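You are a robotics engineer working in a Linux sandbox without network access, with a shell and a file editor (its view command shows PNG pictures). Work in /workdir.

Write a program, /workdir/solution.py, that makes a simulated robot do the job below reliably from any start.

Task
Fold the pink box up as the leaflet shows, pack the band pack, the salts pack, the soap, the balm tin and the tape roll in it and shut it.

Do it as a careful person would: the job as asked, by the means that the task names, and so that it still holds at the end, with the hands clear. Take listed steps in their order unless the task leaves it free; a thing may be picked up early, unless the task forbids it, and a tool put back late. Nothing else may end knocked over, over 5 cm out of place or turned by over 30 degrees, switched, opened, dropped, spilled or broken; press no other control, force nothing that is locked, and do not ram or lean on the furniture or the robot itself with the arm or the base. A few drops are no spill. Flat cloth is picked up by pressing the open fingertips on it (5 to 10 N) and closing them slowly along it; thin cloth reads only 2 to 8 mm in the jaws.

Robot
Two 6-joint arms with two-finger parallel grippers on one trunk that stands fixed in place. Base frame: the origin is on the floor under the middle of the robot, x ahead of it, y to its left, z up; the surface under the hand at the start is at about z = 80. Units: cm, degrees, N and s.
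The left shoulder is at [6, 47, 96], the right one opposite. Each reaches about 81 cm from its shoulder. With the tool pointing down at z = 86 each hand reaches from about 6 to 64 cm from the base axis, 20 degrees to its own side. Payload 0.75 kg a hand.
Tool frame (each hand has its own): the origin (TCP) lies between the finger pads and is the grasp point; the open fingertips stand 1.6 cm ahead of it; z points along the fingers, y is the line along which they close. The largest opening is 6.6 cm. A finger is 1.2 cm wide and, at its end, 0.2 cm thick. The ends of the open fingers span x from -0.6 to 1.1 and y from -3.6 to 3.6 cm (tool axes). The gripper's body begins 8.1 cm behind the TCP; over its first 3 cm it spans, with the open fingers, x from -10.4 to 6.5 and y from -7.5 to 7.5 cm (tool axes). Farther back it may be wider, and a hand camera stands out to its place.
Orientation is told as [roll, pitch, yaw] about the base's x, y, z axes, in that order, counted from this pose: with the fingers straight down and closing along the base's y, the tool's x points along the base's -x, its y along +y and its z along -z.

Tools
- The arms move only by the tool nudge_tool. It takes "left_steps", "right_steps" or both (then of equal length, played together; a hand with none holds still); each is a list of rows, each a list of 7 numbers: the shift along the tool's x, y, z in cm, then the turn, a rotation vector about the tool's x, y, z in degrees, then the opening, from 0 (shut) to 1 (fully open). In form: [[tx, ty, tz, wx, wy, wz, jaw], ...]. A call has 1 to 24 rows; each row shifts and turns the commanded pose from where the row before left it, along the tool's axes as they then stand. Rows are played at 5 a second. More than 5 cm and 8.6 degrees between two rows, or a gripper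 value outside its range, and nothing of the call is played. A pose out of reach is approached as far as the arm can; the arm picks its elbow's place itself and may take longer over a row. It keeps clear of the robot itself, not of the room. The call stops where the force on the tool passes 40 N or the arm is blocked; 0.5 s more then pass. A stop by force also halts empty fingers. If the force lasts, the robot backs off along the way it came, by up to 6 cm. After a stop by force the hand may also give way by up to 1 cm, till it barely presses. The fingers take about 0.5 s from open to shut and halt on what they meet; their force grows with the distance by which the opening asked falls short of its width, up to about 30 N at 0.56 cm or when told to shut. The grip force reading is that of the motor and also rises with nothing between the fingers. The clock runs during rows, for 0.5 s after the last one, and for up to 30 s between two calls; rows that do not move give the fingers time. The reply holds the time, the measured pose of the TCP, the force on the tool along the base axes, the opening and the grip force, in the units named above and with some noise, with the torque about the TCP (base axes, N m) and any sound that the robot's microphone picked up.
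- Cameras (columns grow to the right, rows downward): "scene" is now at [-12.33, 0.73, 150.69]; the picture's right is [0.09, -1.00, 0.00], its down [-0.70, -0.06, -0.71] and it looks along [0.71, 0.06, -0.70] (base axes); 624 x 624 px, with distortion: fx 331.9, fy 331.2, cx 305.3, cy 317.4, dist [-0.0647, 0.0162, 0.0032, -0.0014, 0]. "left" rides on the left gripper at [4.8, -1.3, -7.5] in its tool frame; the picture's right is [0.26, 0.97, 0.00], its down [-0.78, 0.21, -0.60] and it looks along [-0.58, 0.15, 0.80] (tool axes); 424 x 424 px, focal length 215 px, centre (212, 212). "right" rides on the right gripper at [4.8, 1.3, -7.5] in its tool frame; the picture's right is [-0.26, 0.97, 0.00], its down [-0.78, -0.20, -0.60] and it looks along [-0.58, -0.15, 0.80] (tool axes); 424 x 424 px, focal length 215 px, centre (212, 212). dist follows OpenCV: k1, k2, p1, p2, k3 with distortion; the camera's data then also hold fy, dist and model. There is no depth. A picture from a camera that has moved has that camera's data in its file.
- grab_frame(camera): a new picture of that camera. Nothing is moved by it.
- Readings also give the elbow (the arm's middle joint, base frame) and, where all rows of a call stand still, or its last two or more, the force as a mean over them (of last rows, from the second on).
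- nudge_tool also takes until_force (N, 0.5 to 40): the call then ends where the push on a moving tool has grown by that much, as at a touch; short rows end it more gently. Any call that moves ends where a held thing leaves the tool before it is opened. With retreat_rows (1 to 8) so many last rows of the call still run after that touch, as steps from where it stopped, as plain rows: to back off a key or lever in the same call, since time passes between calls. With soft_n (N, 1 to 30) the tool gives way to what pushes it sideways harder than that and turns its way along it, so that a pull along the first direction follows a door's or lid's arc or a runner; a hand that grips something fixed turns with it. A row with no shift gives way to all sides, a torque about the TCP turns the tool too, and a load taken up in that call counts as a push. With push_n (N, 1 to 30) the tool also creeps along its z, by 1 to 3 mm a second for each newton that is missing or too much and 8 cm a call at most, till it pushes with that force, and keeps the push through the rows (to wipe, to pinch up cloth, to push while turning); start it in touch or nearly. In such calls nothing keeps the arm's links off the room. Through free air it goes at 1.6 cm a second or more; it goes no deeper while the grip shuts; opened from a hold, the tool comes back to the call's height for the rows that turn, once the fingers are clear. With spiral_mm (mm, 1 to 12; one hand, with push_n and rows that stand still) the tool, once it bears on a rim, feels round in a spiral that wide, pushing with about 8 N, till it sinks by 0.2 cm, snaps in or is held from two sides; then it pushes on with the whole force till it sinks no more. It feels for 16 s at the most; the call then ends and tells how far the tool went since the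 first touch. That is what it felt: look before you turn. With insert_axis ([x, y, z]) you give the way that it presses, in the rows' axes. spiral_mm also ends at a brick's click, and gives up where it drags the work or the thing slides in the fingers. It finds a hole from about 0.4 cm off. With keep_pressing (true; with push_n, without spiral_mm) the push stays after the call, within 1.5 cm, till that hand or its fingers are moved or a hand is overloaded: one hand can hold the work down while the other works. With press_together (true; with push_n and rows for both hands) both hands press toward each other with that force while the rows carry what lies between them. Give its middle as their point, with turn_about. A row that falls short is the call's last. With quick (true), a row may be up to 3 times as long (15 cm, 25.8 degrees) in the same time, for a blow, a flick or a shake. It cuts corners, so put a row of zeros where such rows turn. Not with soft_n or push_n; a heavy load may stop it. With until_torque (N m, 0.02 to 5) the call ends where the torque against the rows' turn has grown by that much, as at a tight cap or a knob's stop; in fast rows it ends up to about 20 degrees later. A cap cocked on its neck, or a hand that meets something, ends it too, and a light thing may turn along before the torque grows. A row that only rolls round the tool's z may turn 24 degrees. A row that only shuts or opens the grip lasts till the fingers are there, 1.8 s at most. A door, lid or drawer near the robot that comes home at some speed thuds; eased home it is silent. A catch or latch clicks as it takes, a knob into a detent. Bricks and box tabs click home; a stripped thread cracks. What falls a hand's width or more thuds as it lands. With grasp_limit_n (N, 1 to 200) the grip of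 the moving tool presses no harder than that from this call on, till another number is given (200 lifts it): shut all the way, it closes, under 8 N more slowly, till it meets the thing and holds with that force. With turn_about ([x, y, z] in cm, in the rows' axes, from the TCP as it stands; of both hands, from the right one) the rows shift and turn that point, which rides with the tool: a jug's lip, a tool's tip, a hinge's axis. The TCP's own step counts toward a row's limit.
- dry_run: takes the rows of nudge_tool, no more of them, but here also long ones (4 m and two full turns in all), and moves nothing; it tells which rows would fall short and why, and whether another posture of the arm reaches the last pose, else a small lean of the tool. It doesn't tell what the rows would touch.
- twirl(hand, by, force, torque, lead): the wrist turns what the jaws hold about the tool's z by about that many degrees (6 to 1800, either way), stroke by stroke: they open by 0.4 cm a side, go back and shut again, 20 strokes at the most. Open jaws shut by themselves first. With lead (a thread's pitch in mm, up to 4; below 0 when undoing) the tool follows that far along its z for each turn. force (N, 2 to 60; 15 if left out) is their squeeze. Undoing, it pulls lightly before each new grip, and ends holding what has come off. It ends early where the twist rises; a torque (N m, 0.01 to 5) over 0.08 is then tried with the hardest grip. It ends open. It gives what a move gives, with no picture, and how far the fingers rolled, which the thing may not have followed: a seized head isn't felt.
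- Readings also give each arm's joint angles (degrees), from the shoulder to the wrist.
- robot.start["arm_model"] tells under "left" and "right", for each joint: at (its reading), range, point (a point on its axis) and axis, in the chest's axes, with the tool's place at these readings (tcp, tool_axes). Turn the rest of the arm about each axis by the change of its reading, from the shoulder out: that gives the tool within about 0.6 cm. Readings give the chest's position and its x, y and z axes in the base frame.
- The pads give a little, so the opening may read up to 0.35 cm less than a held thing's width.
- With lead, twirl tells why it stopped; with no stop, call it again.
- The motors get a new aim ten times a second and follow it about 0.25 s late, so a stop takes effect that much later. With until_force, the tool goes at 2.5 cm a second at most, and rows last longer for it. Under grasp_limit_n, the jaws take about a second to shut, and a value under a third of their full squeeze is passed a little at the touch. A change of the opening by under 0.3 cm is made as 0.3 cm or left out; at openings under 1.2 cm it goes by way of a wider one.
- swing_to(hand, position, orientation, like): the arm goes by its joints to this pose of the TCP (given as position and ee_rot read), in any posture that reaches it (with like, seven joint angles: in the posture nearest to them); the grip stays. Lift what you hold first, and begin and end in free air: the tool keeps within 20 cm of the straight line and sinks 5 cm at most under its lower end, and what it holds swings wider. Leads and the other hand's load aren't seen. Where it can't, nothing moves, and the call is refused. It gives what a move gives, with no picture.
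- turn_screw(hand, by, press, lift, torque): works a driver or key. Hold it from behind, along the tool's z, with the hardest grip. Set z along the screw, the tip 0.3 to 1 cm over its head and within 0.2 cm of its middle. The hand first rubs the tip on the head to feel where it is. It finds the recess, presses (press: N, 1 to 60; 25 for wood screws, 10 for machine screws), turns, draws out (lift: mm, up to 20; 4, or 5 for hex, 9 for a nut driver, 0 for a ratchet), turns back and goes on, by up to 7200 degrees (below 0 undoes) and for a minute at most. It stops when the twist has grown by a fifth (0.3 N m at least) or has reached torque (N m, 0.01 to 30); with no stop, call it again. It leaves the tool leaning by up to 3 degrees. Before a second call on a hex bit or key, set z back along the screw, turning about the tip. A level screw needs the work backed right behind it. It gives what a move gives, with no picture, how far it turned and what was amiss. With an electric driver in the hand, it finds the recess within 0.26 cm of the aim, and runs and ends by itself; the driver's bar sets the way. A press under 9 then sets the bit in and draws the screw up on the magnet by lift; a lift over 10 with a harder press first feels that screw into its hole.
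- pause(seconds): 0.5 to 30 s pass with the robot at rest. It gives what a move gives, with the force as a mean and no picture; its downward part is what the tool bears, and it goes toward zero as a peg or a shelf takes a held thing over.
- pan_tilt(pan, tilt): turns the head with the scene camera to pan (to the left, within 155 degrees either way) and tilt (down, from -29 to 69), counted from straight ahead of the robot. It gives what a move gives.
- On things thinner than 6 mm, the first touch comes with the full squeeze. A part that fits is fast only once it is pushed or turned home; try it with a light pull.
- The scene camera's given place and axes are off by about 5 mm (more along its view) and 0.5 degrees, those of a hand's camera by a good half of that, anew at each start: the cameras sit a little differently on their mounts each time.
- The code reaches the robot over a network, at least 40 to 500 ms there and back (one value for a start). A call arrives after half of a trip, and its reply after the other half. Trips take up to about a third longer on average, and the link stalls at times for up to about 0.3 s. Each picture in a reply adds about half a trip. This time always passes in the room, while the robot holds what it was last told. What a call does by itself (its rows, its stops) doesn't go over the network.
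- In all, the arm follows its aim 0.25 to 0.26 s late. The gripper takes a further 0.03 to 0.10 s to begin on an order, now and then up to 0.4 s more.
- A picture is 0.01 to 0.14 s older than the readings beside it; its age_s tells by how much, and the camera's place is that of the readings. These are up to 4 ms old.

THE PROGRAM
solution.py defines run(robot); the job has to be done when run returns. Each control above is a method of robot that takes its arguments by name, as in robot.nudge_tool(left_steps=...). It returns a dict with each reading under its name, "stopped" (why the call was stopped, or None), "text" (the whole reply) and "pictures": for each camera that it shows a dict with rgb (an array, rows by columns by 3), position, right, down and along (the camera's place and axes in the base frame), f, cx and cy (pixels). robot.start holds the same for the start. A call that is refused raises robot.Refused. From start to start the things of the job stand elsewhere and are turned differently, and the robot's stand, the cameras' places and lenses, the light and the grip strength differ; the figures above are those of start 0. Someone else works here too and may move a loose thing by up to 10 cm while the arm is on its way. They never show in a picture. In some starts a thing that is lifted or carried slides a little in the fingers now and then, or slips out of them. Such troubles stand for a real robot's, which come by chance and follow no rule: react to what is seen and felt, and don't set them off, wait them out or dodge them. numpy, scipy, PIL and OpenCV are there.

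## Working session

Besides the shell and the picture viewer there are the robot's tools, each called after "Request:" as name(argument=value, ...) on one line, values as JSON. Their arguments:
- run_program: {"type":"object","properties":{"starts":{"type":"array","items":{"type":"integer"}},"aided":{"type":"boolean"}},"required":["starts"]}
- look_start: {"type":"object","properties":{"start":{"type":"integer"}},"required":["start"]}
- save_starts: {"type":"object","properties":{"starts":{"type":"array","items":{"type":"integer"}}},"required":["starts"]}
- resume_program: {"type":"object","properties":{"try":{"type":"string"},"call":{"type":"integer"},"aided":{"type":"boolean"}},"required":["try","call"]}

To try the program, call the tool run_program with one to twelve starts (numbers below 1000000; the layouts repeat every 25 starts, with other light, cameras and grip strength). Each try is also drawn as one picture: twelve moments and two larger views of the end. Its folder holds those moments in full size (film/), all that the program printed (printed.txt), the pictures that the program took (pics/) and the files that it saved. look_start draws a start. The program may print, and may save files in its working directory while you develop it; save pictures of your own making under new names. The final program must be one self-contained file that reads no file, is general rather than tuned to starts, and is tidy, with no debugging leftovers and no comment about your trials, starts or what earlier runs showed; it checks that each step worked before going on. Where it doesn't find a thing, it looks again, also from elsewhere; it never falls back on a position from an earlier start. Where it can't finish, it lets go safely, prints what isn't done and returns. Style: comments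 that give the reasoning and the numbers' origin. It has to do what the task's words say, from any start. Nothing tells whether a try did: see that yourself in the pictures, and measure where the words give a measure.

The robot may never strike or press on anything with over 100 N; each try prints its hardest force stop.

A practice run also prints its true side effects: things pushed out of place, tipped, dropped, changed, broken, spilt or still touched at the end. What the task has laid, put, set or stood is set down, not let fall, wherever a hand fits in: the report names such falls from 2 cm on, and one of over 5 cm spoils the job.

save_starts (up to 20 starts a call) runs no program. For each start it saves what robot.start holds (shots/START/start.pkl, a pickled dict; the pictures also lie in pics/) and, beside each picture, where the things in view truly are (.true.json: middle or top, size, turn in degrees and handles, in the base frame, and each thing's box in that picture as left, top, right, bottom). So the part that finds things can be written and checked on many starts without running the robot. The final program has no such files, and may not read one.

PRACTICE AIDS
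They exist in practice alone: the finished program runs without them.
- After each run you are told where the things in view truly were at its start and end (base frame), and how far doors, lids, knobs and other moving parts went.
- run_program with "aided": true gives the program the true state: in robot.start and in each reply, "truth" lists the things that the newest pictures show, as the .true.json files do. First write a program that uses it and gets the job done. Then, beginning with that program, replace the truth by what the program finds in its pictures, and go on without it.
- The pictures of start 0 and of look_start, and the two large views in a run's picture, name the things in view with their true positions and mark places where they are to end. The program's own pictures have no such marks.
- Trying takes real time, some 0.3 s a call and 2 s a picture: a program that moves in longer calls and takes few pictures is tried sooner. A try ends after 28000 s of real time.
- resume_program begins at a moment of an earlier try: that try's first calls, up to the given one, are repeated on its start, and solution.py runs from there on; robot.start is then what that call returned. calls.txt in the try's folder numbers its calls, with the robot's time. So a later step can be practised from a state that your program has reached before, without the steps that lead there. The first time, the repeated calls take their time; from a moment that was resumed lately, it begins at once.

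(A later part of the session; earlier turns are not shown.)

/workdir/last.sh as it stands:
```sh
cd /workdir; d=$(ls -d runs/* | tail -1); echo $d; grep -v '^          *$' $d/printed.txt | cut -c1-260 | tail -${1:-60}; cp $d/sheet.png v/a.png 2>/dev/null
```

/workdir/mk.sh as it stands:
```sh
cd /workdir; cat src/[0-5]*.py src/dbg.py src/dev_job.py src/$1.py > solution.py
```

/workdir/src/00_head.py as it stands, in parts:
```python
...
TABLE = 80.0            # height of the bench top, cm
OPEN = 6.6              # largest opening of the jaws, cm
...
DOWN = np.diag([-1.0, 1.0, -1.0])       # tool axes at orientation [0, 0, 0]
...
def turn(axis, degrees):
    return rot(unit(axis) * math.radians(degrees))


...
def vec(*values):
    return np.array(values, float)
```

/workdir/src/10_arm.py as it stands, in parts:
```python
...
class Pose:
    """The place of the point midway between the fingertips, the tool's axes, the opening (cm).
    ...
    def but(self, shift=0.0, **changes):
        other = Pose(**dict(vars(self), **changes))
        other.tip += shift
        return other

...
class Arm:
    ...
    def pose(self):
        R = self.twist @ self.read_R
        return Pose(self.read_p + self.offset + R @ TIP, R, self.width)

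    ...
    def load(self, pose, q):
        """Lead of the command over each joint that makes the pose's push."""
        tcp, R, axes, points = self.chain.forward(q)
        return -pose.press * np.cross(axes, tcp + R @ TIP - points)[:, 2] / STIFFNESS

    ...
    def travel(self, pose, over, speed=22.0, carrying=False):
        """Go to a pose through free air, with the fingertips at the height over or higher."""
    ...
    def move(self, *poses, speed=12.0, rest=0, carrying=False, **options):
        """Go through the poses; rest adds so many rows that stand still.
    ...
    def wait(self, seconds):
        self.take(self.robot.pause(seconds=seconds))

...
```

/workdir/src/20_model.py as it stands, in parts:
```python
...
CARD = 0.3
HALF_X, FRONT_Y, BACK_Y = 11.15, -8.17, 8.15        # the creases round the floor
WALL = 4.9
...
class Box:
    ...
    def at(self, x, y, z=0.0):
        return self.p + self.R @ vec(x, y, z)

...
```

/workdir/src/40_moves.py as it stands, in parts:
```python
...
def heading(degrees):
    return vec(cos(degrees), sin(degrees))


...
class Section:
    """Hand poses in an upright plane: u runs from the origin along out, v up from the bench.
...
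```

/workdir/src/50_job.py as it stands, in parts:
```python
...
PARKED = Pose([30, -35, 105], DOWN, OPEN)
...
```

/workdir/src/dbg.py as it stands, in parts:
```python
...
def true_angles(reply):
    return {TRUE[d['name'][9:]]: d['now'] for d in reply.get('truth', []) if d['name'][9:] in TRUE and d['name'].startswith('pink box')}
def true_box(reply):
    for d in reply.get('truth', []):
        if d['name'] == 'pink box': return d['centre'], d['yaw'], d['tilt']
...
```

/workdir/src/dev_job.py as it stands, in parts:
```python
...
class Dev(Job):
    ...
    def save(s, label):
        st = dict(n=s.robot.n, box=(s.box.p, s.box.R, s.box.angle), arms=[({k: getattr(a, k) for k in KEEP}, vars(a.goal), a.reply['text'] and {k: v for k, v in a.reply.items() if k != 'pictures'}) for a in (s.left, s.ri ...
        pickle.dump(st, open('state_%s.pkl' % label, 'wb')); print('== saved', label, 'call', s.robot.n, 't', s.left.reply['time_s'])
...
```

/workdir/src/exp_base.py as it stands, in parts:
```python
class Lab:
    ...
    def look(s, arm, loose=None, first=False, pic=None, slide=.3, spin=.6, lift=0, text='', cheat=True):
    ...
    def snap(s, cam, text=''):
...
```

```bash
cd /workdir && sh last.sh 60
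```

```text
runs/054_start16
down 80 ([39.9, 22.0, 80.1], -1.0, 0) {'back': 90.5, 'lid': 74.3, 'flap': 83.7, 'wing-': 103.0, 'wing+': 96.5, 'back ear-': 90.3}
down 85 ([40.0, 22.0, 80.1], -1.0, 0) {'back': 90.5, 'lid': 75.3, 'flap': 79.9, 'wing-': 103.0, 'wing+': 96.5, 'back ear-': 90.7}
   STOP 677 stopped in row 3 (left hand): the force on the tool passed its limit at 50 N (the readings are from after the 
down 90 ([40.0, 21.9, 80.1], -1.0, 0) {'back': 90.4, 'lid': 75.5, 'flap': 78.9, 'wing-': 103.0, 'wing+': 96.5, 'back ear-': 90.7}
   STOP 678 stopped in row 3 (left hand): the force on the tool passed its limit at 57 N (the readings are from after the 
pressed ([40.0, 21.9, 80.1], -1.0, 0) {'back': 90.5, 'lid': 77.2, 'flap': 75.1, 'wing-': 103.0, 'wing+': 96.5, 'back ear-': 90.7}
off ([40.0, 21.9, 80.2], -1.0, 0) {'back': 78.3, 'lid': 58.5, 'flap': 80.8, 'wing-': 103.0, 'wing+': 96.5, 'back ear-': 90.7}
snap ([40.0, 21.9, 80.2], -1.0, 0) flap=81 lid=58 wing-=103 top=95 front=89 side-=91 wing+=96 back=78 backE-=91 side+=90
== saved splayed call 680 t 1246.8
snap ([40.0, 21.9, 80.1], 0.0, 0) flap=85 lid=60 wing-=103 top=95 front=89 side-=91 wing+=94 back=80 backE-=91 side+=90
push 52 ([40.0, 21.9, 80.1], 0.0, 0) {'back': 80.3, 'lid': 60.1, 'flap': 85.3, 'wing-': 103.0, 'wing+': 94.2, 'back ear-': 91.1}
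snap ([40.0, 21.9, 80.1], 0.0, 0) flap=102 lid=68 top=95 wing-=103 front=89 side-=91 wing+=94 back=84 backE-=90 side+=90 backE+=90
push 62 ([40.0, 21.9, 80.1], 0.0, 0) {'back': 83.9, 'lid': 67.6, 'flap': 102.3, 'wing-': 103.0, 'wing+': 94.0, 'back ear-': 90.2, 'back ear+': 90.0}
snap ([40.0, 21.9, 80.1], 0.0, 0) flap=106 top=95 lid=74 front=89 wing-=103 side-=91 wing+=94 back=85 backE-=89 side+=90 backE+=89
push 70 ([40.0, 21.9, 80.1], 0.0, 0) {'back': 85.3, 'lid': 74.5, 'flap': 105.7, 'wing-': 103.0, 'wing+': 94.0, 'back ear-': 89.4, 'back ear+': 89.3}
snap ([40.0, 21.9, 80.1], 0.0, 0) flap=107 top=95 lid=79 front=89 wing-=103 side-=91 wing+=94 back=86 backE-=89 side+=90 backE+=89
push 75 ([40.0, 21.9, 80.1], 0.0, 0) {'back': 86.0, 'lid': 78.9, 'flap': 106.8, 'wing-': 102.9, 'wing+': 94.0, 'back ear-': 89.4, 'back ear+': 89.3}
snap ([40.0, 21.9, 80.1], -1.0, 0) flap=111 top=95 lid=77 front=89 wing-=103 side-=91 wing+=94 back=90 backE-=90 side+=90 backE+=90
push 80 ([40.0, 21.9, 80.1], -1.0, 0) {'back': 90.1, 'lid': 77.0, 'flap': 110.7, 'wing-': 102.9, 'wing+': 94.0, 'back ear-': 89.7, 'back ear+': 89.7}
down 84 ([40.0, 21.9, 80.1], -1.0, 0) {'back': 90.5, 'lid': 80.3, 'flap': 99.8, 'wing-': 102.9, 'wing+': 94.0, 'back ear-': 90.0, 'back ear+': 90.0}
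down 88 ([40.0, 21.9, 80.1], -1.0, 0) {'back': 90.5, 'lid': 83.7, 'flap': 99.8, 'wing-': 102.9, 'wing+': 94.0, 'back ear-': 90.0, 'back ear+': 90.0}
down 90 ([40.0, 21.9, 80.1], -1.0, 0) {'back': 90.5, 'lid': 87.5, 'flap': 99.7, 'wing-': 102.9, 'wing+': 94.0, 'back ear-': 90.0, 'back ear+': 90.0}
pressed ([40.0, 21.9, 80.1], -1.0, 0) {'back': 89.4, 'lid': 92.3, 'flap': 99.7, 'wing-': 102.9, 'wing+': 94.0, 'back ear-': 90.0, 'back ear+': 90.0}
snap ([40.0, 21.9, 80.1], -1.0, 0) top=95 flap=100 front=89 lid=92 wing-=103 side-=91 back=89 backE-=90 wing+=94 side+=90 backE+=90
off ([40.0, 21.9, 80.2], -1.0, 0) {'back': 84.9, 'lid': 72.0, 'flap': 99.7, 'wing-': 102.9, 'wing+': 94.0, 'back ear-': 90.0, 'back ear+': 90.0}
snap ([40.0, 21.9, 80.2], -1.0, 0) flap=100 top=95 wing-=103 lid=52 front=89 wing+=94 side-=91 backE-=90 side+=90
snap ([40.0, 21.9, 80.2], -1.0, 0) flap=100 top=95 wing-=103 lid=52 inner=84 front=89 wing+=94 side-=91 backE-=90
snap ([40.0, 21.9, 80.2], -1.0, 0) flap=100 top=95 wing-=103 lid=52 inner=84 front=89 wing+=94 side-=91 backE-=90
```

```bash
cd /workdir && cat > src/x13.py <<'EOF'
def script(J):
    J.load('050_start16', 'gripped')
    L, R = J.left, J.right
    def ang(t):
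        a = true_angles(J.robot.last); print(t, true_box(J.robot.last), {k: a.get(k) for k in ('back', 'lid', 'flap', 'wing-', 'wing+', 'back ear-', 'back ear+') if k in a})
    PX = -3.0
    def sec(): return Section(J.box.at(PX, BACK_Y), J.box.R @ Y, -1)
    def corner(b, l): return vec(0, CARD / 2) + WALL * heading(b) + 15.29 * heading(b + l)
    def hold(b, l, f, gap=0.0):
        tilt = b + l + f - 90
        uv = corner(b, l) + 2.0 * heading(tilt + 90) - gap / 2 * heading(tilt)
        return sec().pose(*uv, tilt, gap)
    def stop(y, z): return Pose(J.box.at(PX, FRONT_Y + y, z), J.box.R @ turn(Z, 90) @ turn(Y, -40) @ DOWN, OPEN)
    def notch(b, l, tilt, gap=OPEN, d=3.5, off=0.0, press=0.0):
        uv = corner(b, l) - (d - CARD / 2) * heading(b + l) + (CARD / 2 + off) * heading(b + l - 90)
        return sec().pose(*(uv - gap * heading(tilt)), tilt, gap, press)
    for bl in ((6, 6), (12, 10), (20, 10), (30, 10), (40, 10), (50, 10), (60, 10), (70, 10)):
        L.move(hold(*bl, min(85, 158 - sum(bl))), speed=6); ang('lift %d %d' % bl)
    L.move(*[hold(70, 10, f) for f in (65, 50, 35, 22)], speed=6)
    J.snap(); L.wait(8)
    L.move(hold(70, 10, 40), hold(70, 10, 60), hold(58, 6, 65), hold(48, 3, 65), hold(40, 0, 65), speed=8); ang('back'); L.move(hold(39, 0, 65, 4))
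    L.move(L.goal.but(-5 * L.goal.R[:, 2])); ang('free'); J.snap(); J.box.angle.update(true_angles(J.robot.last))
    L.travel(sec().pose(12, 24, 0, OPEN), TABLE + 20); J.box.angle.update(true_angles(J.robot.last)); J.look(L, ['back', 'lid', 'flap']); J.save('raised')
    b0, l0 = J.box.angle['back'], J.box.angle['lid']
    L.travel(notch(b0, l0, -70, OPEN, -5, 2.5), TABLE + 20)
    L.move(notch(b0, l0, -70, off=1.2), speed=8); ang('behind')
    for b, l in ((40, 13), (55, 17), (70, 22), (80, 32), (82, 50)):
        L.move(notch(b, l, min(10, max(-70, b + l - 135))), speed=8); ang('push %.0f %.0f' % (b, l))
    J.snap(); R.move(stop(-4, 4)); R.travel(PARKED, TABLE + 6); J.save('half')
    for l, tilt, gap in ((52, 7, 6.0), (62, 17, 5.0), (70, 25, 4.6), (75, 27, 4.5), (80, 19, 4.1)):
        L.move(notch(90, l, tilt, gap), speed=5); J.snap(); ang('push %.0f' % l)
    for l, tilt, gap in ((84, 5, 5), (88, -8, 6), (90, -10, 6)):
        L.move(notch(90, l, tilt, gap), speed=3, rest=2); ang('down %.0f' % l)
    L.move(notch(90, 90, -10, 6, press=8), rest=3); L.wait(10); ang('pressed'); J.snap()
    L.move(notch(90, 85, -10, 6), notch(90, 70, -10, 6), speed=2); ang('off')
    L.move(L.goal.but(10 * Z)); L.wait(5); J.snap(); J.snap('left'); L.wait(30); J.snap()
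EOF
sh mk.sh x13
```

```text
(no output)
```

Request:
resume_program(try="runs/050_start16", call=641, aided=true)

```text
start 16: the program ran to its end; ended at 1305 s after 51 calls; force stops 7, the hardest at 59 N; side effects: none; picture: runs/055_start16/film.png
truly, at the start (base frame, cm): pink box middle [49.6, 24.3, 80.1], turned -3.0 degrees; band pack middle [48.5, -4.4, 81.5], turned -87.0 degrees; pink box inside top [49.6, 24.5, 80.3], turned -3.0 degrees; salts pack middle [41.1, -4.2, 81.6], turned -94.0 degrees; soap middle [33.8, -4.3, 81.3], turned -88.0 degrees; balm tin middle [45.0, -14.2, 81.3], turned -90.0 degrees; tape roll middle [36.5, -14.2, 81.6], turned -90.0 degrees; dark goods tray middle [41.0, -9.0, 80.5], turned -90.0 degrees; add key middle [58.1, -10.5, 85.9], slid to -0.0 (shut 0.0, open 0.2); start key middle [58.1, -14.5, 85.9], slid to -0.0 (shut 0.0, open 0.2); pink box left front ear middle [35.4, 14.3, 80.1], turned to -0.0 degrees (shut 90.0, open 0.0); pink box left side middle [36.0, 25.0, 80.1], turned to 0.0 degrees (shut 90.0, open 0.0); clear key middle [58.1, -18.5, 85.9], slid to -0.0 (shut 0.0, open 0.2); hold timer middle [57.5, -14.5, 82.9], turned -90.0 degrees; pink box left back ear middle [36.6, 35.6, 80.1], turned to 0.0 degrees (shut 90.0, open 0.0); strap ring middle [54.7, -24.5, 80.2], turned 0.0 degrees
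truly, at the end (base frame, cm): pink box middle [39.9, 19.2, 80.2], turned 0.0 degrees; band pack middle [35.5, 22.9, 81.4], turned 0.0 degrees; pink box inside top [39.9, 19.3, 80.3], turned 0.0 degrees; salts pack middle [34.6, 16.8, 81.5], turned 1.0 degrees; soap middle [44.5, 22.6, 81.2], turned 1.0 degrees; balm tin middle [40.8, 16.4, 81.2], turned -5.0 degrees; tape roll middle [46.3, 16.6, 81.6], turned -16.0 degrees; pink box lid flap middle [39.9, 29.7, 100.0], turned to 66.2 degrees (shut 90.0, open 0.0); pink box lid middle [39.9, 31.0, 91.5], turned to 38.0 degrees (shut 90.0, open 0.0); pink box left lid wing middle [29.6, 29.1, 91.9], turned to 103.0 degrees (shut 90.0, open 0.0); pink box right lid wing middle [50.4, 29.2, 91.9], turned to 96.5 degrees (shut 90.0, open 0.0); pink box wall top middle [40.0, 11.3, 85.0], turned to 94.9 degrees (shut 90.0, open 0.0); pink box inner wall middle [40.0, 11.7, 82.6], turned to 84.3 degrees (shut 90.0, open 0.0); pink box left side middle [28.8, 19.1, 82.6], turned to 90.8 degrees (shut 90.0, open 0.0); pink box front wall middle [40.0, 11.0, 82.6], turned to 89.4 degrees (shut 90.0, open 0.0); pink box left back ear middle [31.5, 26.8, 82.6], turned to 93.1 degrees (shut 90.0, open 0.0)
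truly, parts that move: add key slides from 0 (shut) to 2 (open) mm: -0 at the start, -0 to -0 on the way, -0 at the end; start key slides from 0 (shut) to 2 (open) mm: -0 at the start, -0 to -0 on the way, -0 at the end; pink box left front ear turns from 90 (shut) to 0 (open) degrees: -0 at the start, -44.8 to 150.3 on the way, 89.6 at the end; pink box left side turns from 90 (shut) to 0 (open) degrees: 0 at the start, 0 to 150.7 on the way, 90.8 at the end; clear key slides from 0 (shut) to 2 (open) mm: -0 at the start, -0 to -0 on the way, -0 at the end; pink box left back ear turns from 90 (shut) to 0 (open) degrees: 0 at the start, -44.7 to 162.4 on the way, 93.1 at the end; pink box front wall turns from 90 (shut) to 0 (open) degrees: -0 at the start, -0.5 to 93.5 on the way, 89.4 at the end; pink box wall top turns from 90 (shut) to 0 (open) degrees: -0 at the start, -0 to 143.5 on the way, 94.9 at the end
```

```bash
cd /workdir && sh last.sh 60
```

```text
runs/055_start16
lift 6 6 ([40.2, 22.7, 80.2], -2.0, 0) {'lid': 5.5, 'flap': 85.9, 'wing-': 103.1}
lift 12 10 ([40.1, 22.7, 80.2], -2.0, 0) {'lid': 9.9, 'flap': 86.6, 'wing-': 103.1}
lift 20 10 ([40.1, 22.8, 80.2], -2.0, 0) {'lid': 13.4, 'flap': 86.6, 'wing-': 103.1}
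lift 30 10 ([40.1, 22.8, 80.2], -2.0, 0) {'lid': 14.7, 'flap': 86.8, 'wing-': 103.1}
lift 40 10 ([40.1, 22.8, 80.2], -2.0, 0) {'lid': 15.0, 'flap': 87.8, 'wing-': 103.1}
lift 50 10 ([40.0, 22.7, 80.2], -2.0, 0) {'lid': 15.0, 'flap': 88.9, 'wing-': 103.1}
lift 60 10 ([40.1, 22.7, 80.2], -2.0, 0) {'lid': 17.1, 'flap': 89.4, 'wing-': 103.1}
lift 70 10 ([40.1, 22.7, 80.2], -2.0, 0) {'lid': 24.3, 'flap': 80.5, 'wing-': 103.1}
snap ([40.0, 22.8, 80.2], -2.0, 0) flap=20 front=90 top=95 inner=84 frontE-=90 lid=20 frontE+=90 side-=91 wing-=103
back ([40.0, 22.8, 80.2], -2.0, 0) {'lid': 10.9, 'flap': 63.6, 'wing-': 103.1}
free ([40.0, 22.8, 80.2], -2.0, 0) {'lid': 7.4, 'flap': 63.5, 'wing-': 103.1}
snap ([40.0, 22.8, 80.2], -2.0, 0) front=90 top=95 inner=84 frontE-=90 flap=64 frontE+=90 side-=91 lid=7 wing-=103
look 658 q0.32 38 tw [-2.7  0.   4.2] box [40.  22.8] -2.0 ([40.0, 22.8], -2.0) back=0 lid=7 flap=64
== saved raised call 658 t 1218.5
behind ([40.0, 22.8, 80.2], -2.0, 0) {'lid': 7.4, 'flap': 63.5, 'wing-': 103.1}
push 40 13 ([40.0, 22.8, 80.2], -2.0, 0) {'lid': 12.9, 'flap': 63.5, 'wing-': 103.1}
push 55 17 ([40.0, 22.8, 80.2], -2.0, 0) {'lid': 14.6, 'flap': 65.2, 'wing-': 103.1}
push 70 22 ([40.0, 22.8, 80.2], -2.0, 0) {'lid': 17.4, 'flap': 65.2, 'wing-': 103.1}
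push 80 32 ([40.0, 22.8, 80.2], -2.0, 0) {'lid': 18.5, 'flap': 65.2, 'wing-': 103.1}
push 82 50 ([40.0, 22.8, 80.1], -2.0, 0) {'lid': 37.7, 'flap': 64.6, 'wing-': 103.1}
snap ([40.0, 22.8, 80.1], -2.0, 0) flap=65 front=90 top=95 inner=84 frontE-=90 lid=38 wing-=103 frontE+=90 side-=91
== saved half call 668 t 1233.5
snap ([40.0, 22.7, 80.1], -2.0, 0) flap=64 lid=49 top=95 wing-=103 inner=84 front=89 frontE-=90 side-=91 wing+=96
push 52 ([40.0, 22.7, 80.1], -2.0, 0) {'lid': 48.7, 'flap': 64.2, 'wing-': 103.1, 'wing+': 96.5}
snap ([39.9, 22.7, 80.1], -2.0, 0) flap=65 lid=58 top=95 inner=84 front=89 wing-=103 frontE-=90 side-=91 frontE+=90
push 62 ([39.9, 22.7, 80.1], -2.0, 0) {'lid': 58.5, 'flap': 64.8, 'wing-': 103.0}
snap ([39.9, 22.7, 80.1], -3.0, 0) flap=64 top=95 lid=72 inner=84 front=89 frontE-=90 wing-=103 side-=91 frontE+=90
push 70 ([39.9, 22.7, 80.1], -3.0, 0) {'lid': 71.7, 'flap': 64.0, 'wing-': 103.0}
snap ([39.9, 22.7, 80.1], -3.0, 0) flap=62 top=95 inner=84 front=89 lid=75 frontE-=90 wing-=103 side-=91 frontE+=90
push 75 ([39.9, 22.7, 80.1], -3.0, 0) {'lid': 75.2, 'flap': 62.5, 'wing-': 103.0}
snap ([39.9, 22.7, 80.1], -3.0, 0) flap=61 top=95 lid=63 inner=84 front=89 frontE-=90 wing-=103 side-=91 frontE+=90
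push 80 ([39.9, 22.7, 80.1], -3.0, 0) {'lid': 63.2, 'flap': 60.8, 'wing-': 103.0}
   STOP 679 stopped in row 3 (left hand): the force on the tool passed its limit at 48 N (the readings are from after the 
down 84 ([39.9, 22.7, 80.1], -3.0, 0) {'lid': 65.4, 'flap': 62.9, 'wing-': 103.0}
   STOP 680 stopped in row 6 (left hand): the force on the tool passed its limit at 49 N (the readings are from after the 
down 88 ([40.0, 22.6, 80.1], -2.0, 0) {'lid': 50.2, 'flap': 63.3, 'wing-': 103.0, 'wing+': 96.5}
   STOP 681 stopped in row 6 (left hand): the force on the tool passed its limit at 58 N (the readings are from after the 
down 90 ([40.1, 22.5, 80.1], -2.0, 0) {'lid': 46.3, 'flap': 62.1, 'wing-': 103.0, 'wing+': 96.5}
   STOP 682 stopped in row 3 (left hand): the force on the tool passed its limit at 59 N (the readings are from after the 
pressed ([40.1, 22.4, 80.1], -2.0, 0) {'lid': 44.6, 'flap': 62.7, 'wing-': 103.0, 'wing+': 96.5}
snap ([40.1, 22.4, 80.1], -2.0, 0) flap=63 lid=45 wing-=103 top=95 inner=84 front=89 frontE-=90 wing+=96 side-=91
   STOP 685 stopped in row 6 (left hand): the force on the tool passed its limit at 49 N (the readings are from after the 
off ([40.1, 22.4, 80.1], -2.0, 0) {'lid': 43.2, 'flap': 61.8, 'wing-': 103.0, 'wing+': 96.5}
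   STOP 686 stopped in row 4 (left hand): the held thing left the tool; the commanded pose is now the measured one
snap ([39.9, 19.2, 80.2], 0.0, 0) flap=66 lid=38 wing-=103 wing+=96 top=95 inner=84 side-=91 front=89 backE-=93
snap ([39.9, 19.2, 80.2], 0.0, 0) flap=66 lid=38 wing-=103 wing+=96 top=95 inner=84 side-=91 front=89 backE-=93
snap ([39.9, 19.2, 80.2], 0.0, 0) flap=66 lid=38 wing-=103 wing+=96 top=95 inner=84 side-=91 front=89 backE-=93
```

View /workdir/v/a.png

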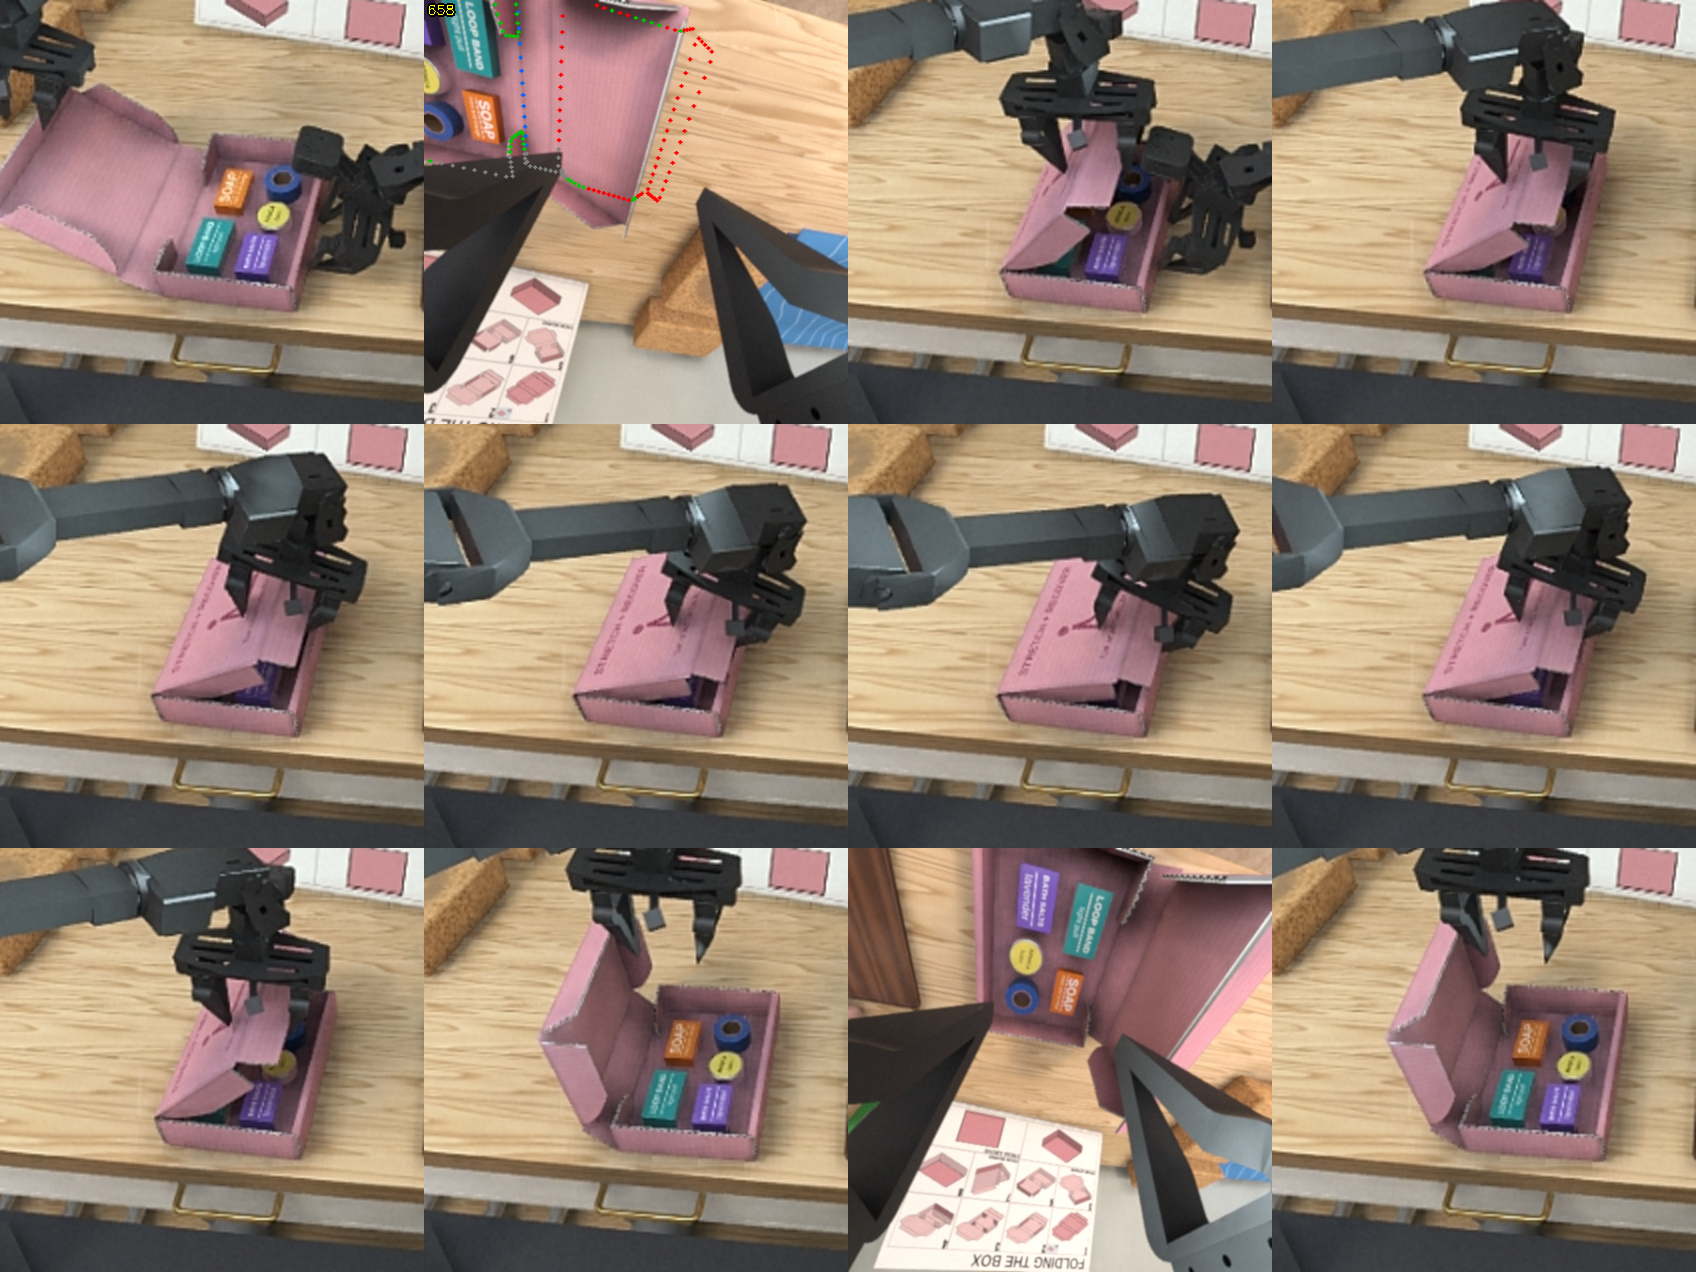

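```bash
cd /workdir && cat > src/x13.py <<'EOF'
def script(J):
    J.load('055_start16', 'raised')
    L, R = J.left, J.right
    def ang(t):
        a = true_angles(J.robot.last); print(t, true_box(J.robot.last), {k: a.get(k) for k in ('back', 'lid', 'flap', 'wing-', 'wing+', 'back ear-', 'back ear+') if k in a}, 'w %.1f' % L.width)
    PX = -3.0
    def sec(): return Section(J.box.at(PX, BACK_Y), J.box.R @ Y, -1)
    def corner(b, l): return vec(0, CARD / 2) + WALL * heading(b) + 15.29 * heading(b + l)
    def stop(y, z): return Pose(J.box.at(PX, FRONT_Y + y, z), J.box.R @ turn(Z, 90) @ turn(Y, -40) @ DOWN, OPEN)
    def notch(b, l, tilt, gap=OPEN, d=3.5, off=0.0, press=0.0):
        uv = corner(b, l) - (d - CARD / 2) * heading(b + l) + (CARD / 2 + off) * heading(b + l - 90)
        return sec().pose(*(uv - gap * heading(tilt)), tilt, gap, press)
    def pinch(b, l, f, e=2.4):
        c = -3.35 * heading(b + l) + CARD / 2 * heading(b + l - 90) - e * heading(b + l + f) - CARD / 2 * heading(b + l + f - 90)
        return notch(b, l, math.degrees(math.atan2(c[1], c[0])), np.linalg.norm(c))
    b0, l0 = 24, 8
    L.travel(notch(b0, l0, -70, OPEN, -5, 2.5), TABLE + 20)
    L.move(notch(b0, l0, -70, off=1.2), speed=8); ang('behind')
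    for b, l in ((40, 13), (55, 17), (70, 22), (80, 32), (86, 42)):
        L.move(notch(b, l, min(10, max(-70, b + l - 160))), speed=8); ang('push %.0f %.0f' % (b, l))
    J.snap(); R.move(stop(-4, 4)); R.travel(PARKED, TABLE + 6); J.save('half')
    for l, f in ((48, 45), (55, 65), (60, 90), (66, 110), (73, 110), (78, 108)):
        L.move(pinch(90, l, f), speed=5); J.snap(); ang('push %.0f %.0f' % (l, f))
    for l, tilt, gap in ((82, 8, 4.5), (88, -8, 6), (90, -10, 6)):
        L.move(notch(90, l, tilt, gap), speed=3, rest=2); ang('down %.0f' % l)
    L.move(notch(90, 90, -10, 6, press=8), rest=3); L.wait(10); ang('pressed'); J.snap(); J.save('pressed')
    L.move(notch(90, 85, -10, 6), notch(90, 70, -10, 6), speed=2); ang('off')
    L.move(L.goal.but(10 * Z)); L.wait(5); J.snap(); J.snap('left'); L.wait(30); J.snap()
EOF
sh mk.sh x13
```

```text
(no output)
```

Request:
resume_program(try="runs/055_start16", call=658, aided=true)

```text
start 16: the program ran to its end; ended at 1307 s after 35 calls; force stops 0; side effects: none; picture: runs/056_start16/film.png
truly, at the start (base frame, cm): pink box middle [49.6, 24.3, 80.1], turned -3.0 degrees; band pack middle [48.5, -4.4, 81.5], turned -87.0 degrees; pink box inside top [49.6, 24.5, 80.3], turned -3.0 degrees; salts pack middle [41.1, -4.2, 81.6], turned -94.0 degrees; soap middle [33.8, -4.3, 81.3], turned -88.0 degrees; balm tin middle [45.0, -14.2, 81.3], turned -90.0 degrees; tape roll middle [36.5, -14.2, 81.6], turned -90.0 degrees; dark goods tray middle [41.0, -9.0, 80.5], turned -90.0 degrees; add key middle [58.1, -10.5, 85.9], slid to -0.0 (shut 0.0, open 0.2); start key middle [58.1, -14.5, 85.9], slid to -0.0 (shut 0.0, open 0.2); pink box left front ear middle [35.4, 14.3,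 80.1], turned to -0.0 degrees (shut 90.0, open 0.0); pink box left side middle [36.0, 25.0, 80.1], turned to 0.0 degrees (shut 90.0, open 0.0); clear key middle [58.1, -18.5, 85.9], slid to -0.0 (shut 0.0, open 0.2); hold timer middle [57.5, -14.5, 82.9], turned -90.0 degrees; pink box left back ear middle [36.6, 35.6, 80.1], turned to 0.0 degrees (shut 90.0, open 0.0); strap ring middle [54.7, -24.5, 80.2], turned 0.0 degrees
truly, at the end (base frame, cm): pink box inside top [39.8, 23.1, 80.3], turned -3.0 degrees; pink box wall top middle [39.4, 15.1, 85.0], turned to 94.9 degrees (shut 90.0, open 0.0); pink box lid middle [39.8, 23.7, 84.7], turned to 94.7 degrees (shut 90.0, open 0.0); pink box inner wall middle [39.4, 15.5, 82.6], turned to 84.3 degrees (shut 90.0, open 0.0); pink box front wall middle [39.4, 14.8, 82.6], turned to 89.4 degrees (shut 90.0, open 0.0); pink box lid flap middle [39.4, 16.0, 82.4], turned to 85.0 degrees (shut 90.0, open 0.0); pink box left lid wing middle [29.5, 23.9, 82.9], turned to 103.0 degrees (shut 90.0, open 0.0); pink box left side middle [28.6, 23.5, 82.6], turned to 90.8 degrees (shut 90.0, open 0.0); pink box back wall middle [40.1, 31.2, 82.6], turned to 87.7 degrees (shut 90.0, open 0.0); pink box right side middle [50.9, 22.5, 82.6], turned to 89.8 degrees (shut 90.0, open 0.0); dark goods tray middle [41.1, -8.9, 80.5], turned -90.0 degrees; middle bench drawer middle [50.0, 25.0, 66.8], slid to 0.0 (shut 0.0, open 36.0); strap ring middle [54.7, -24.5, 80.2], turned 0.0 degrees; add key middle [58.1, -10.5, 85.9], slid to -0.0 (shut 0.0, open 0.2); clear key middle [58.1, -18.5, 85.9], slid to -0.0 (shut 0.0, open 0.2); start key middle [58.1, -14.5, 85.9], slid to -0.0 (shut 0.0, open 0.2)
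truly, parts that move: add key slides from 0 (shut) to 2 (open) mm: -0 at the start, -0 to -0 on the way, -0 at the end; start key slides from 0 (shut) to 2 (open) mm: -0 at the start, -0 to -0 on the way, -0 at the end; pink box left front ear turns from 90 (shut) to 0 (open) degrees: -0 at the start, -0 to -0 on the way, -0 at the end; pink box left side turns from 90 (shut) to 0 (open) degrees: 0 at the start, 0 to 91.3 on the way, 90.8 at the end; clear key slides from 0 (shut) to 2 (open) mm: -0 at the start, -0 to -0 on the way, -0 at the end; pink box left back ear turns from 90 (shut) to 0 (open) degrees: 0 at the start, 0 to 90.4 on the way, 90.4 at the end; pink box lid flap turns from 90 (shut) to 0 (open) degrees: 99.8 at the start, 20.1 to 116.5 on the way, 85 at the end; pink box front wall turns from 90 (shut) to 0 (open) degrees: 89.5 at the start, 89.4 to 89.5 on the way, 89.4 at the end
```

```bash
cd /workdir && sh last.sh 60
```

```text
runs/056_start16
behind ([40.0, 22.8, 80.2], -2.0, 0) {'back': 27.3, 'lid': 7.4, 'flap': 63.8, 'wing-': 103.1, 'wing+': 96.5} w 6.6
push 40 13 ([40.0, 22.8, 80.2], -2.0, 0) {'back': 41.7, 'lid': 10.0, 'flap': 63.8, 'wing-': 103.1, 'wing+': 96.5} w 6.6
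push 55 17 ([40.0, 22.8, 80.2], -2.0, 0) {'lid': 14.3, 'flap': 63.8, 'wing-': 103.1, 'wing+': 96.5, 'back ear-': 88.4} w 6.6
push 70 22 ([40.0, 22.8, 80.2], -2.0, 0) {'lid': 17.3, 'flap': 63.8, 'wing-': 103.1, 'wing+': 96.5, 'back ear-': 88.8} w 6.6
push 80 32 ([40.0, 22.8, 80.2], -2.0, 0) {'back': 88.8, 'lid': 17.3, 'flap': 63.8, 'wing-': 103.1, 'wing+': 96.5} w 6.6
push 86 42 ([40.0, 22.8, 80.2], -2.0, 0) {'back': 90.6, 'lid': 34.1, 'flap': 63.8, 'wing-': 103.1, 'wing+': 96.5} w 6.6
snap ([40.0, 22.8, 80.2], -2.0, 0) flap=64 front=90 top=95 lid=34 wing-=103 side-=91 wing+=96 side+=90 back=91
== saved half call 668 t 1231.7
snap ([40.0, 22.1, 80.1], -1.0, 0) flap=66 lid=44 wing-=103 top=95 wing+=96 front=89 side-=91 back=90 backE-=90
push 48 45 ([40.0, 22.1, 80.1], -1.0, 0) {'back': 90.5, 'lid': 44.3, 'flap': 66.4, 'wing-': 103.1, 'wing+': 96.5, 'back ear-': 90.4} w 5.4
snap ([40.0, 22.1, 80.1], -1.0, 0) flap=85 lid=53 wing-=103 top=95 front=89 side-=91 wing+=96 back=90 backE-=90
push 55 65 ([40.0, 22.1, 80.1], -1.0, 0) {'back': 90.5, 'lid': 53.2, 'flap': 84.8, 'wing-': 103.0, 'wing+': 96.5, 'back ear-': 90.4} w 5.2
snap ([39.8, 22.6, 80.1], -2.0, 0) flap=100 lid=61 top=95 wing-=103 front=89 side-=91 wing+=96 back=90 backE-=90
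push 60 90 ([39.8, 22.6, 80.1], -2.0, 0) {'back': 90.4, 'lid': 61.4, 'flap': 99.9, 'wing-': 103.0, 'wing+': 96.5, 'back ear-': 90.4} w 4.3
snap ([39.8, 22.9, 80.1], -2.0, 0) flap=116 top=95 lid=69 front=89 wing-=103 side-=91 wing+=96 back=90 backE-=90
push 66 110 ([39.8, 22.9, 80.1], -2.0, 0) {'back': 89.9, 'lid': 69.2, 'flap': 115.9, 'wing-': 103.0, 'wing+': 96.5, 'back ear-': 90.4} w 3.5
snap ([39.8, 22.9, 80.1], -2.0, 0) flap=115 top=95 lid=78 front=89 wing-=103 side-=91 wing+=96 back=88 backE-=90
push 73 110 ([39.8, 22.9, 80.1], -2.0, 0) {'back': 88.2, 'lid': 78.5, 'flap': 114.6, 'wing-': 103.0, 'wing+': 96.5, 'back ear-': 90.4} w 3.5
snap ([39.8, 23.0, 80.1], -3.0, 0) flap=114 top=95 front=89 lid=82 wing-=103 side-=91 wing+=96 back=90 backE-=90
push 78 108 ([39.8, 23.0, 80.1], -3.0, 0) {'back': 89.8, 'lid': 82.1, 'flap': 114.2, 'wing-': 103.0, 'wing+': 96.5, 'back ear-': 90.4} w 3.8
down 82 ([39.7, 23.0, 80.1], -3.0, 0) {'back': 90.2, 'lid': 82.3, 'flap': 95.3, 'wing-': 103.0, 'wing+': 96.5} w 4.5
down 88 ([39.7, 23.0, 80.1], -3.0, 0) {'back': 89.7, 'lid': 87.8, 'flap': 91.8, 'wing-': 103.0, 'wing+': 96.5} w 6.0
down 90 ([39.7, 23.0, 80.1], -3.0, 0) {'back': 89.7, 'lid': 89.8, 'flap': 90.2, 'wing-': 103.0, 'wing+': 96.5} w 5.9
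pressed ([39.7, 23.0, 80.1], -3.0, 0) {'back': 88.1, 'lid': 94.3, 'flap': 85.5, 'wing-': 103.0, 'wing+': 96.5} w 5.9
snap ([39.7, 23.0, 80.1], -3.0, 0) top=95 flap=86 front=89 lid=94 wing-=103 side-=91 wing+=96 back=88 side+=90
== saved pressed call 686 t 1265.3
off ([39.7, 23.0, 80.2], -3.0, 0) {'back': 87.7, 'lid': 94.7, 'flap': 85.0, 'wing-': 103.0, 'wing+': 96.5} w 5.9
snap ([39.7, 23.0, 80.2], -3.0, 0) top=95 lid=95 front=89 flap=85 wing-=103 side-=91 wing+=96 back=88 side+=90
snap ([39.7, 23.0, 80.2], -3.0, 0) top=95 lid=95 inner=84 front=89 flap=85 wing-=103 side-=91 wing+=96 back=88 side+=90 backE-=90 backE+=91
snap ([39.7, 23.0, 80.2], -3.0, 0) top=95 lid=95 inner=84 front=89 flap=85 wing-=103 side-=91 wing+=96 back=88 side+=90 backE-=90 backE+=91
```

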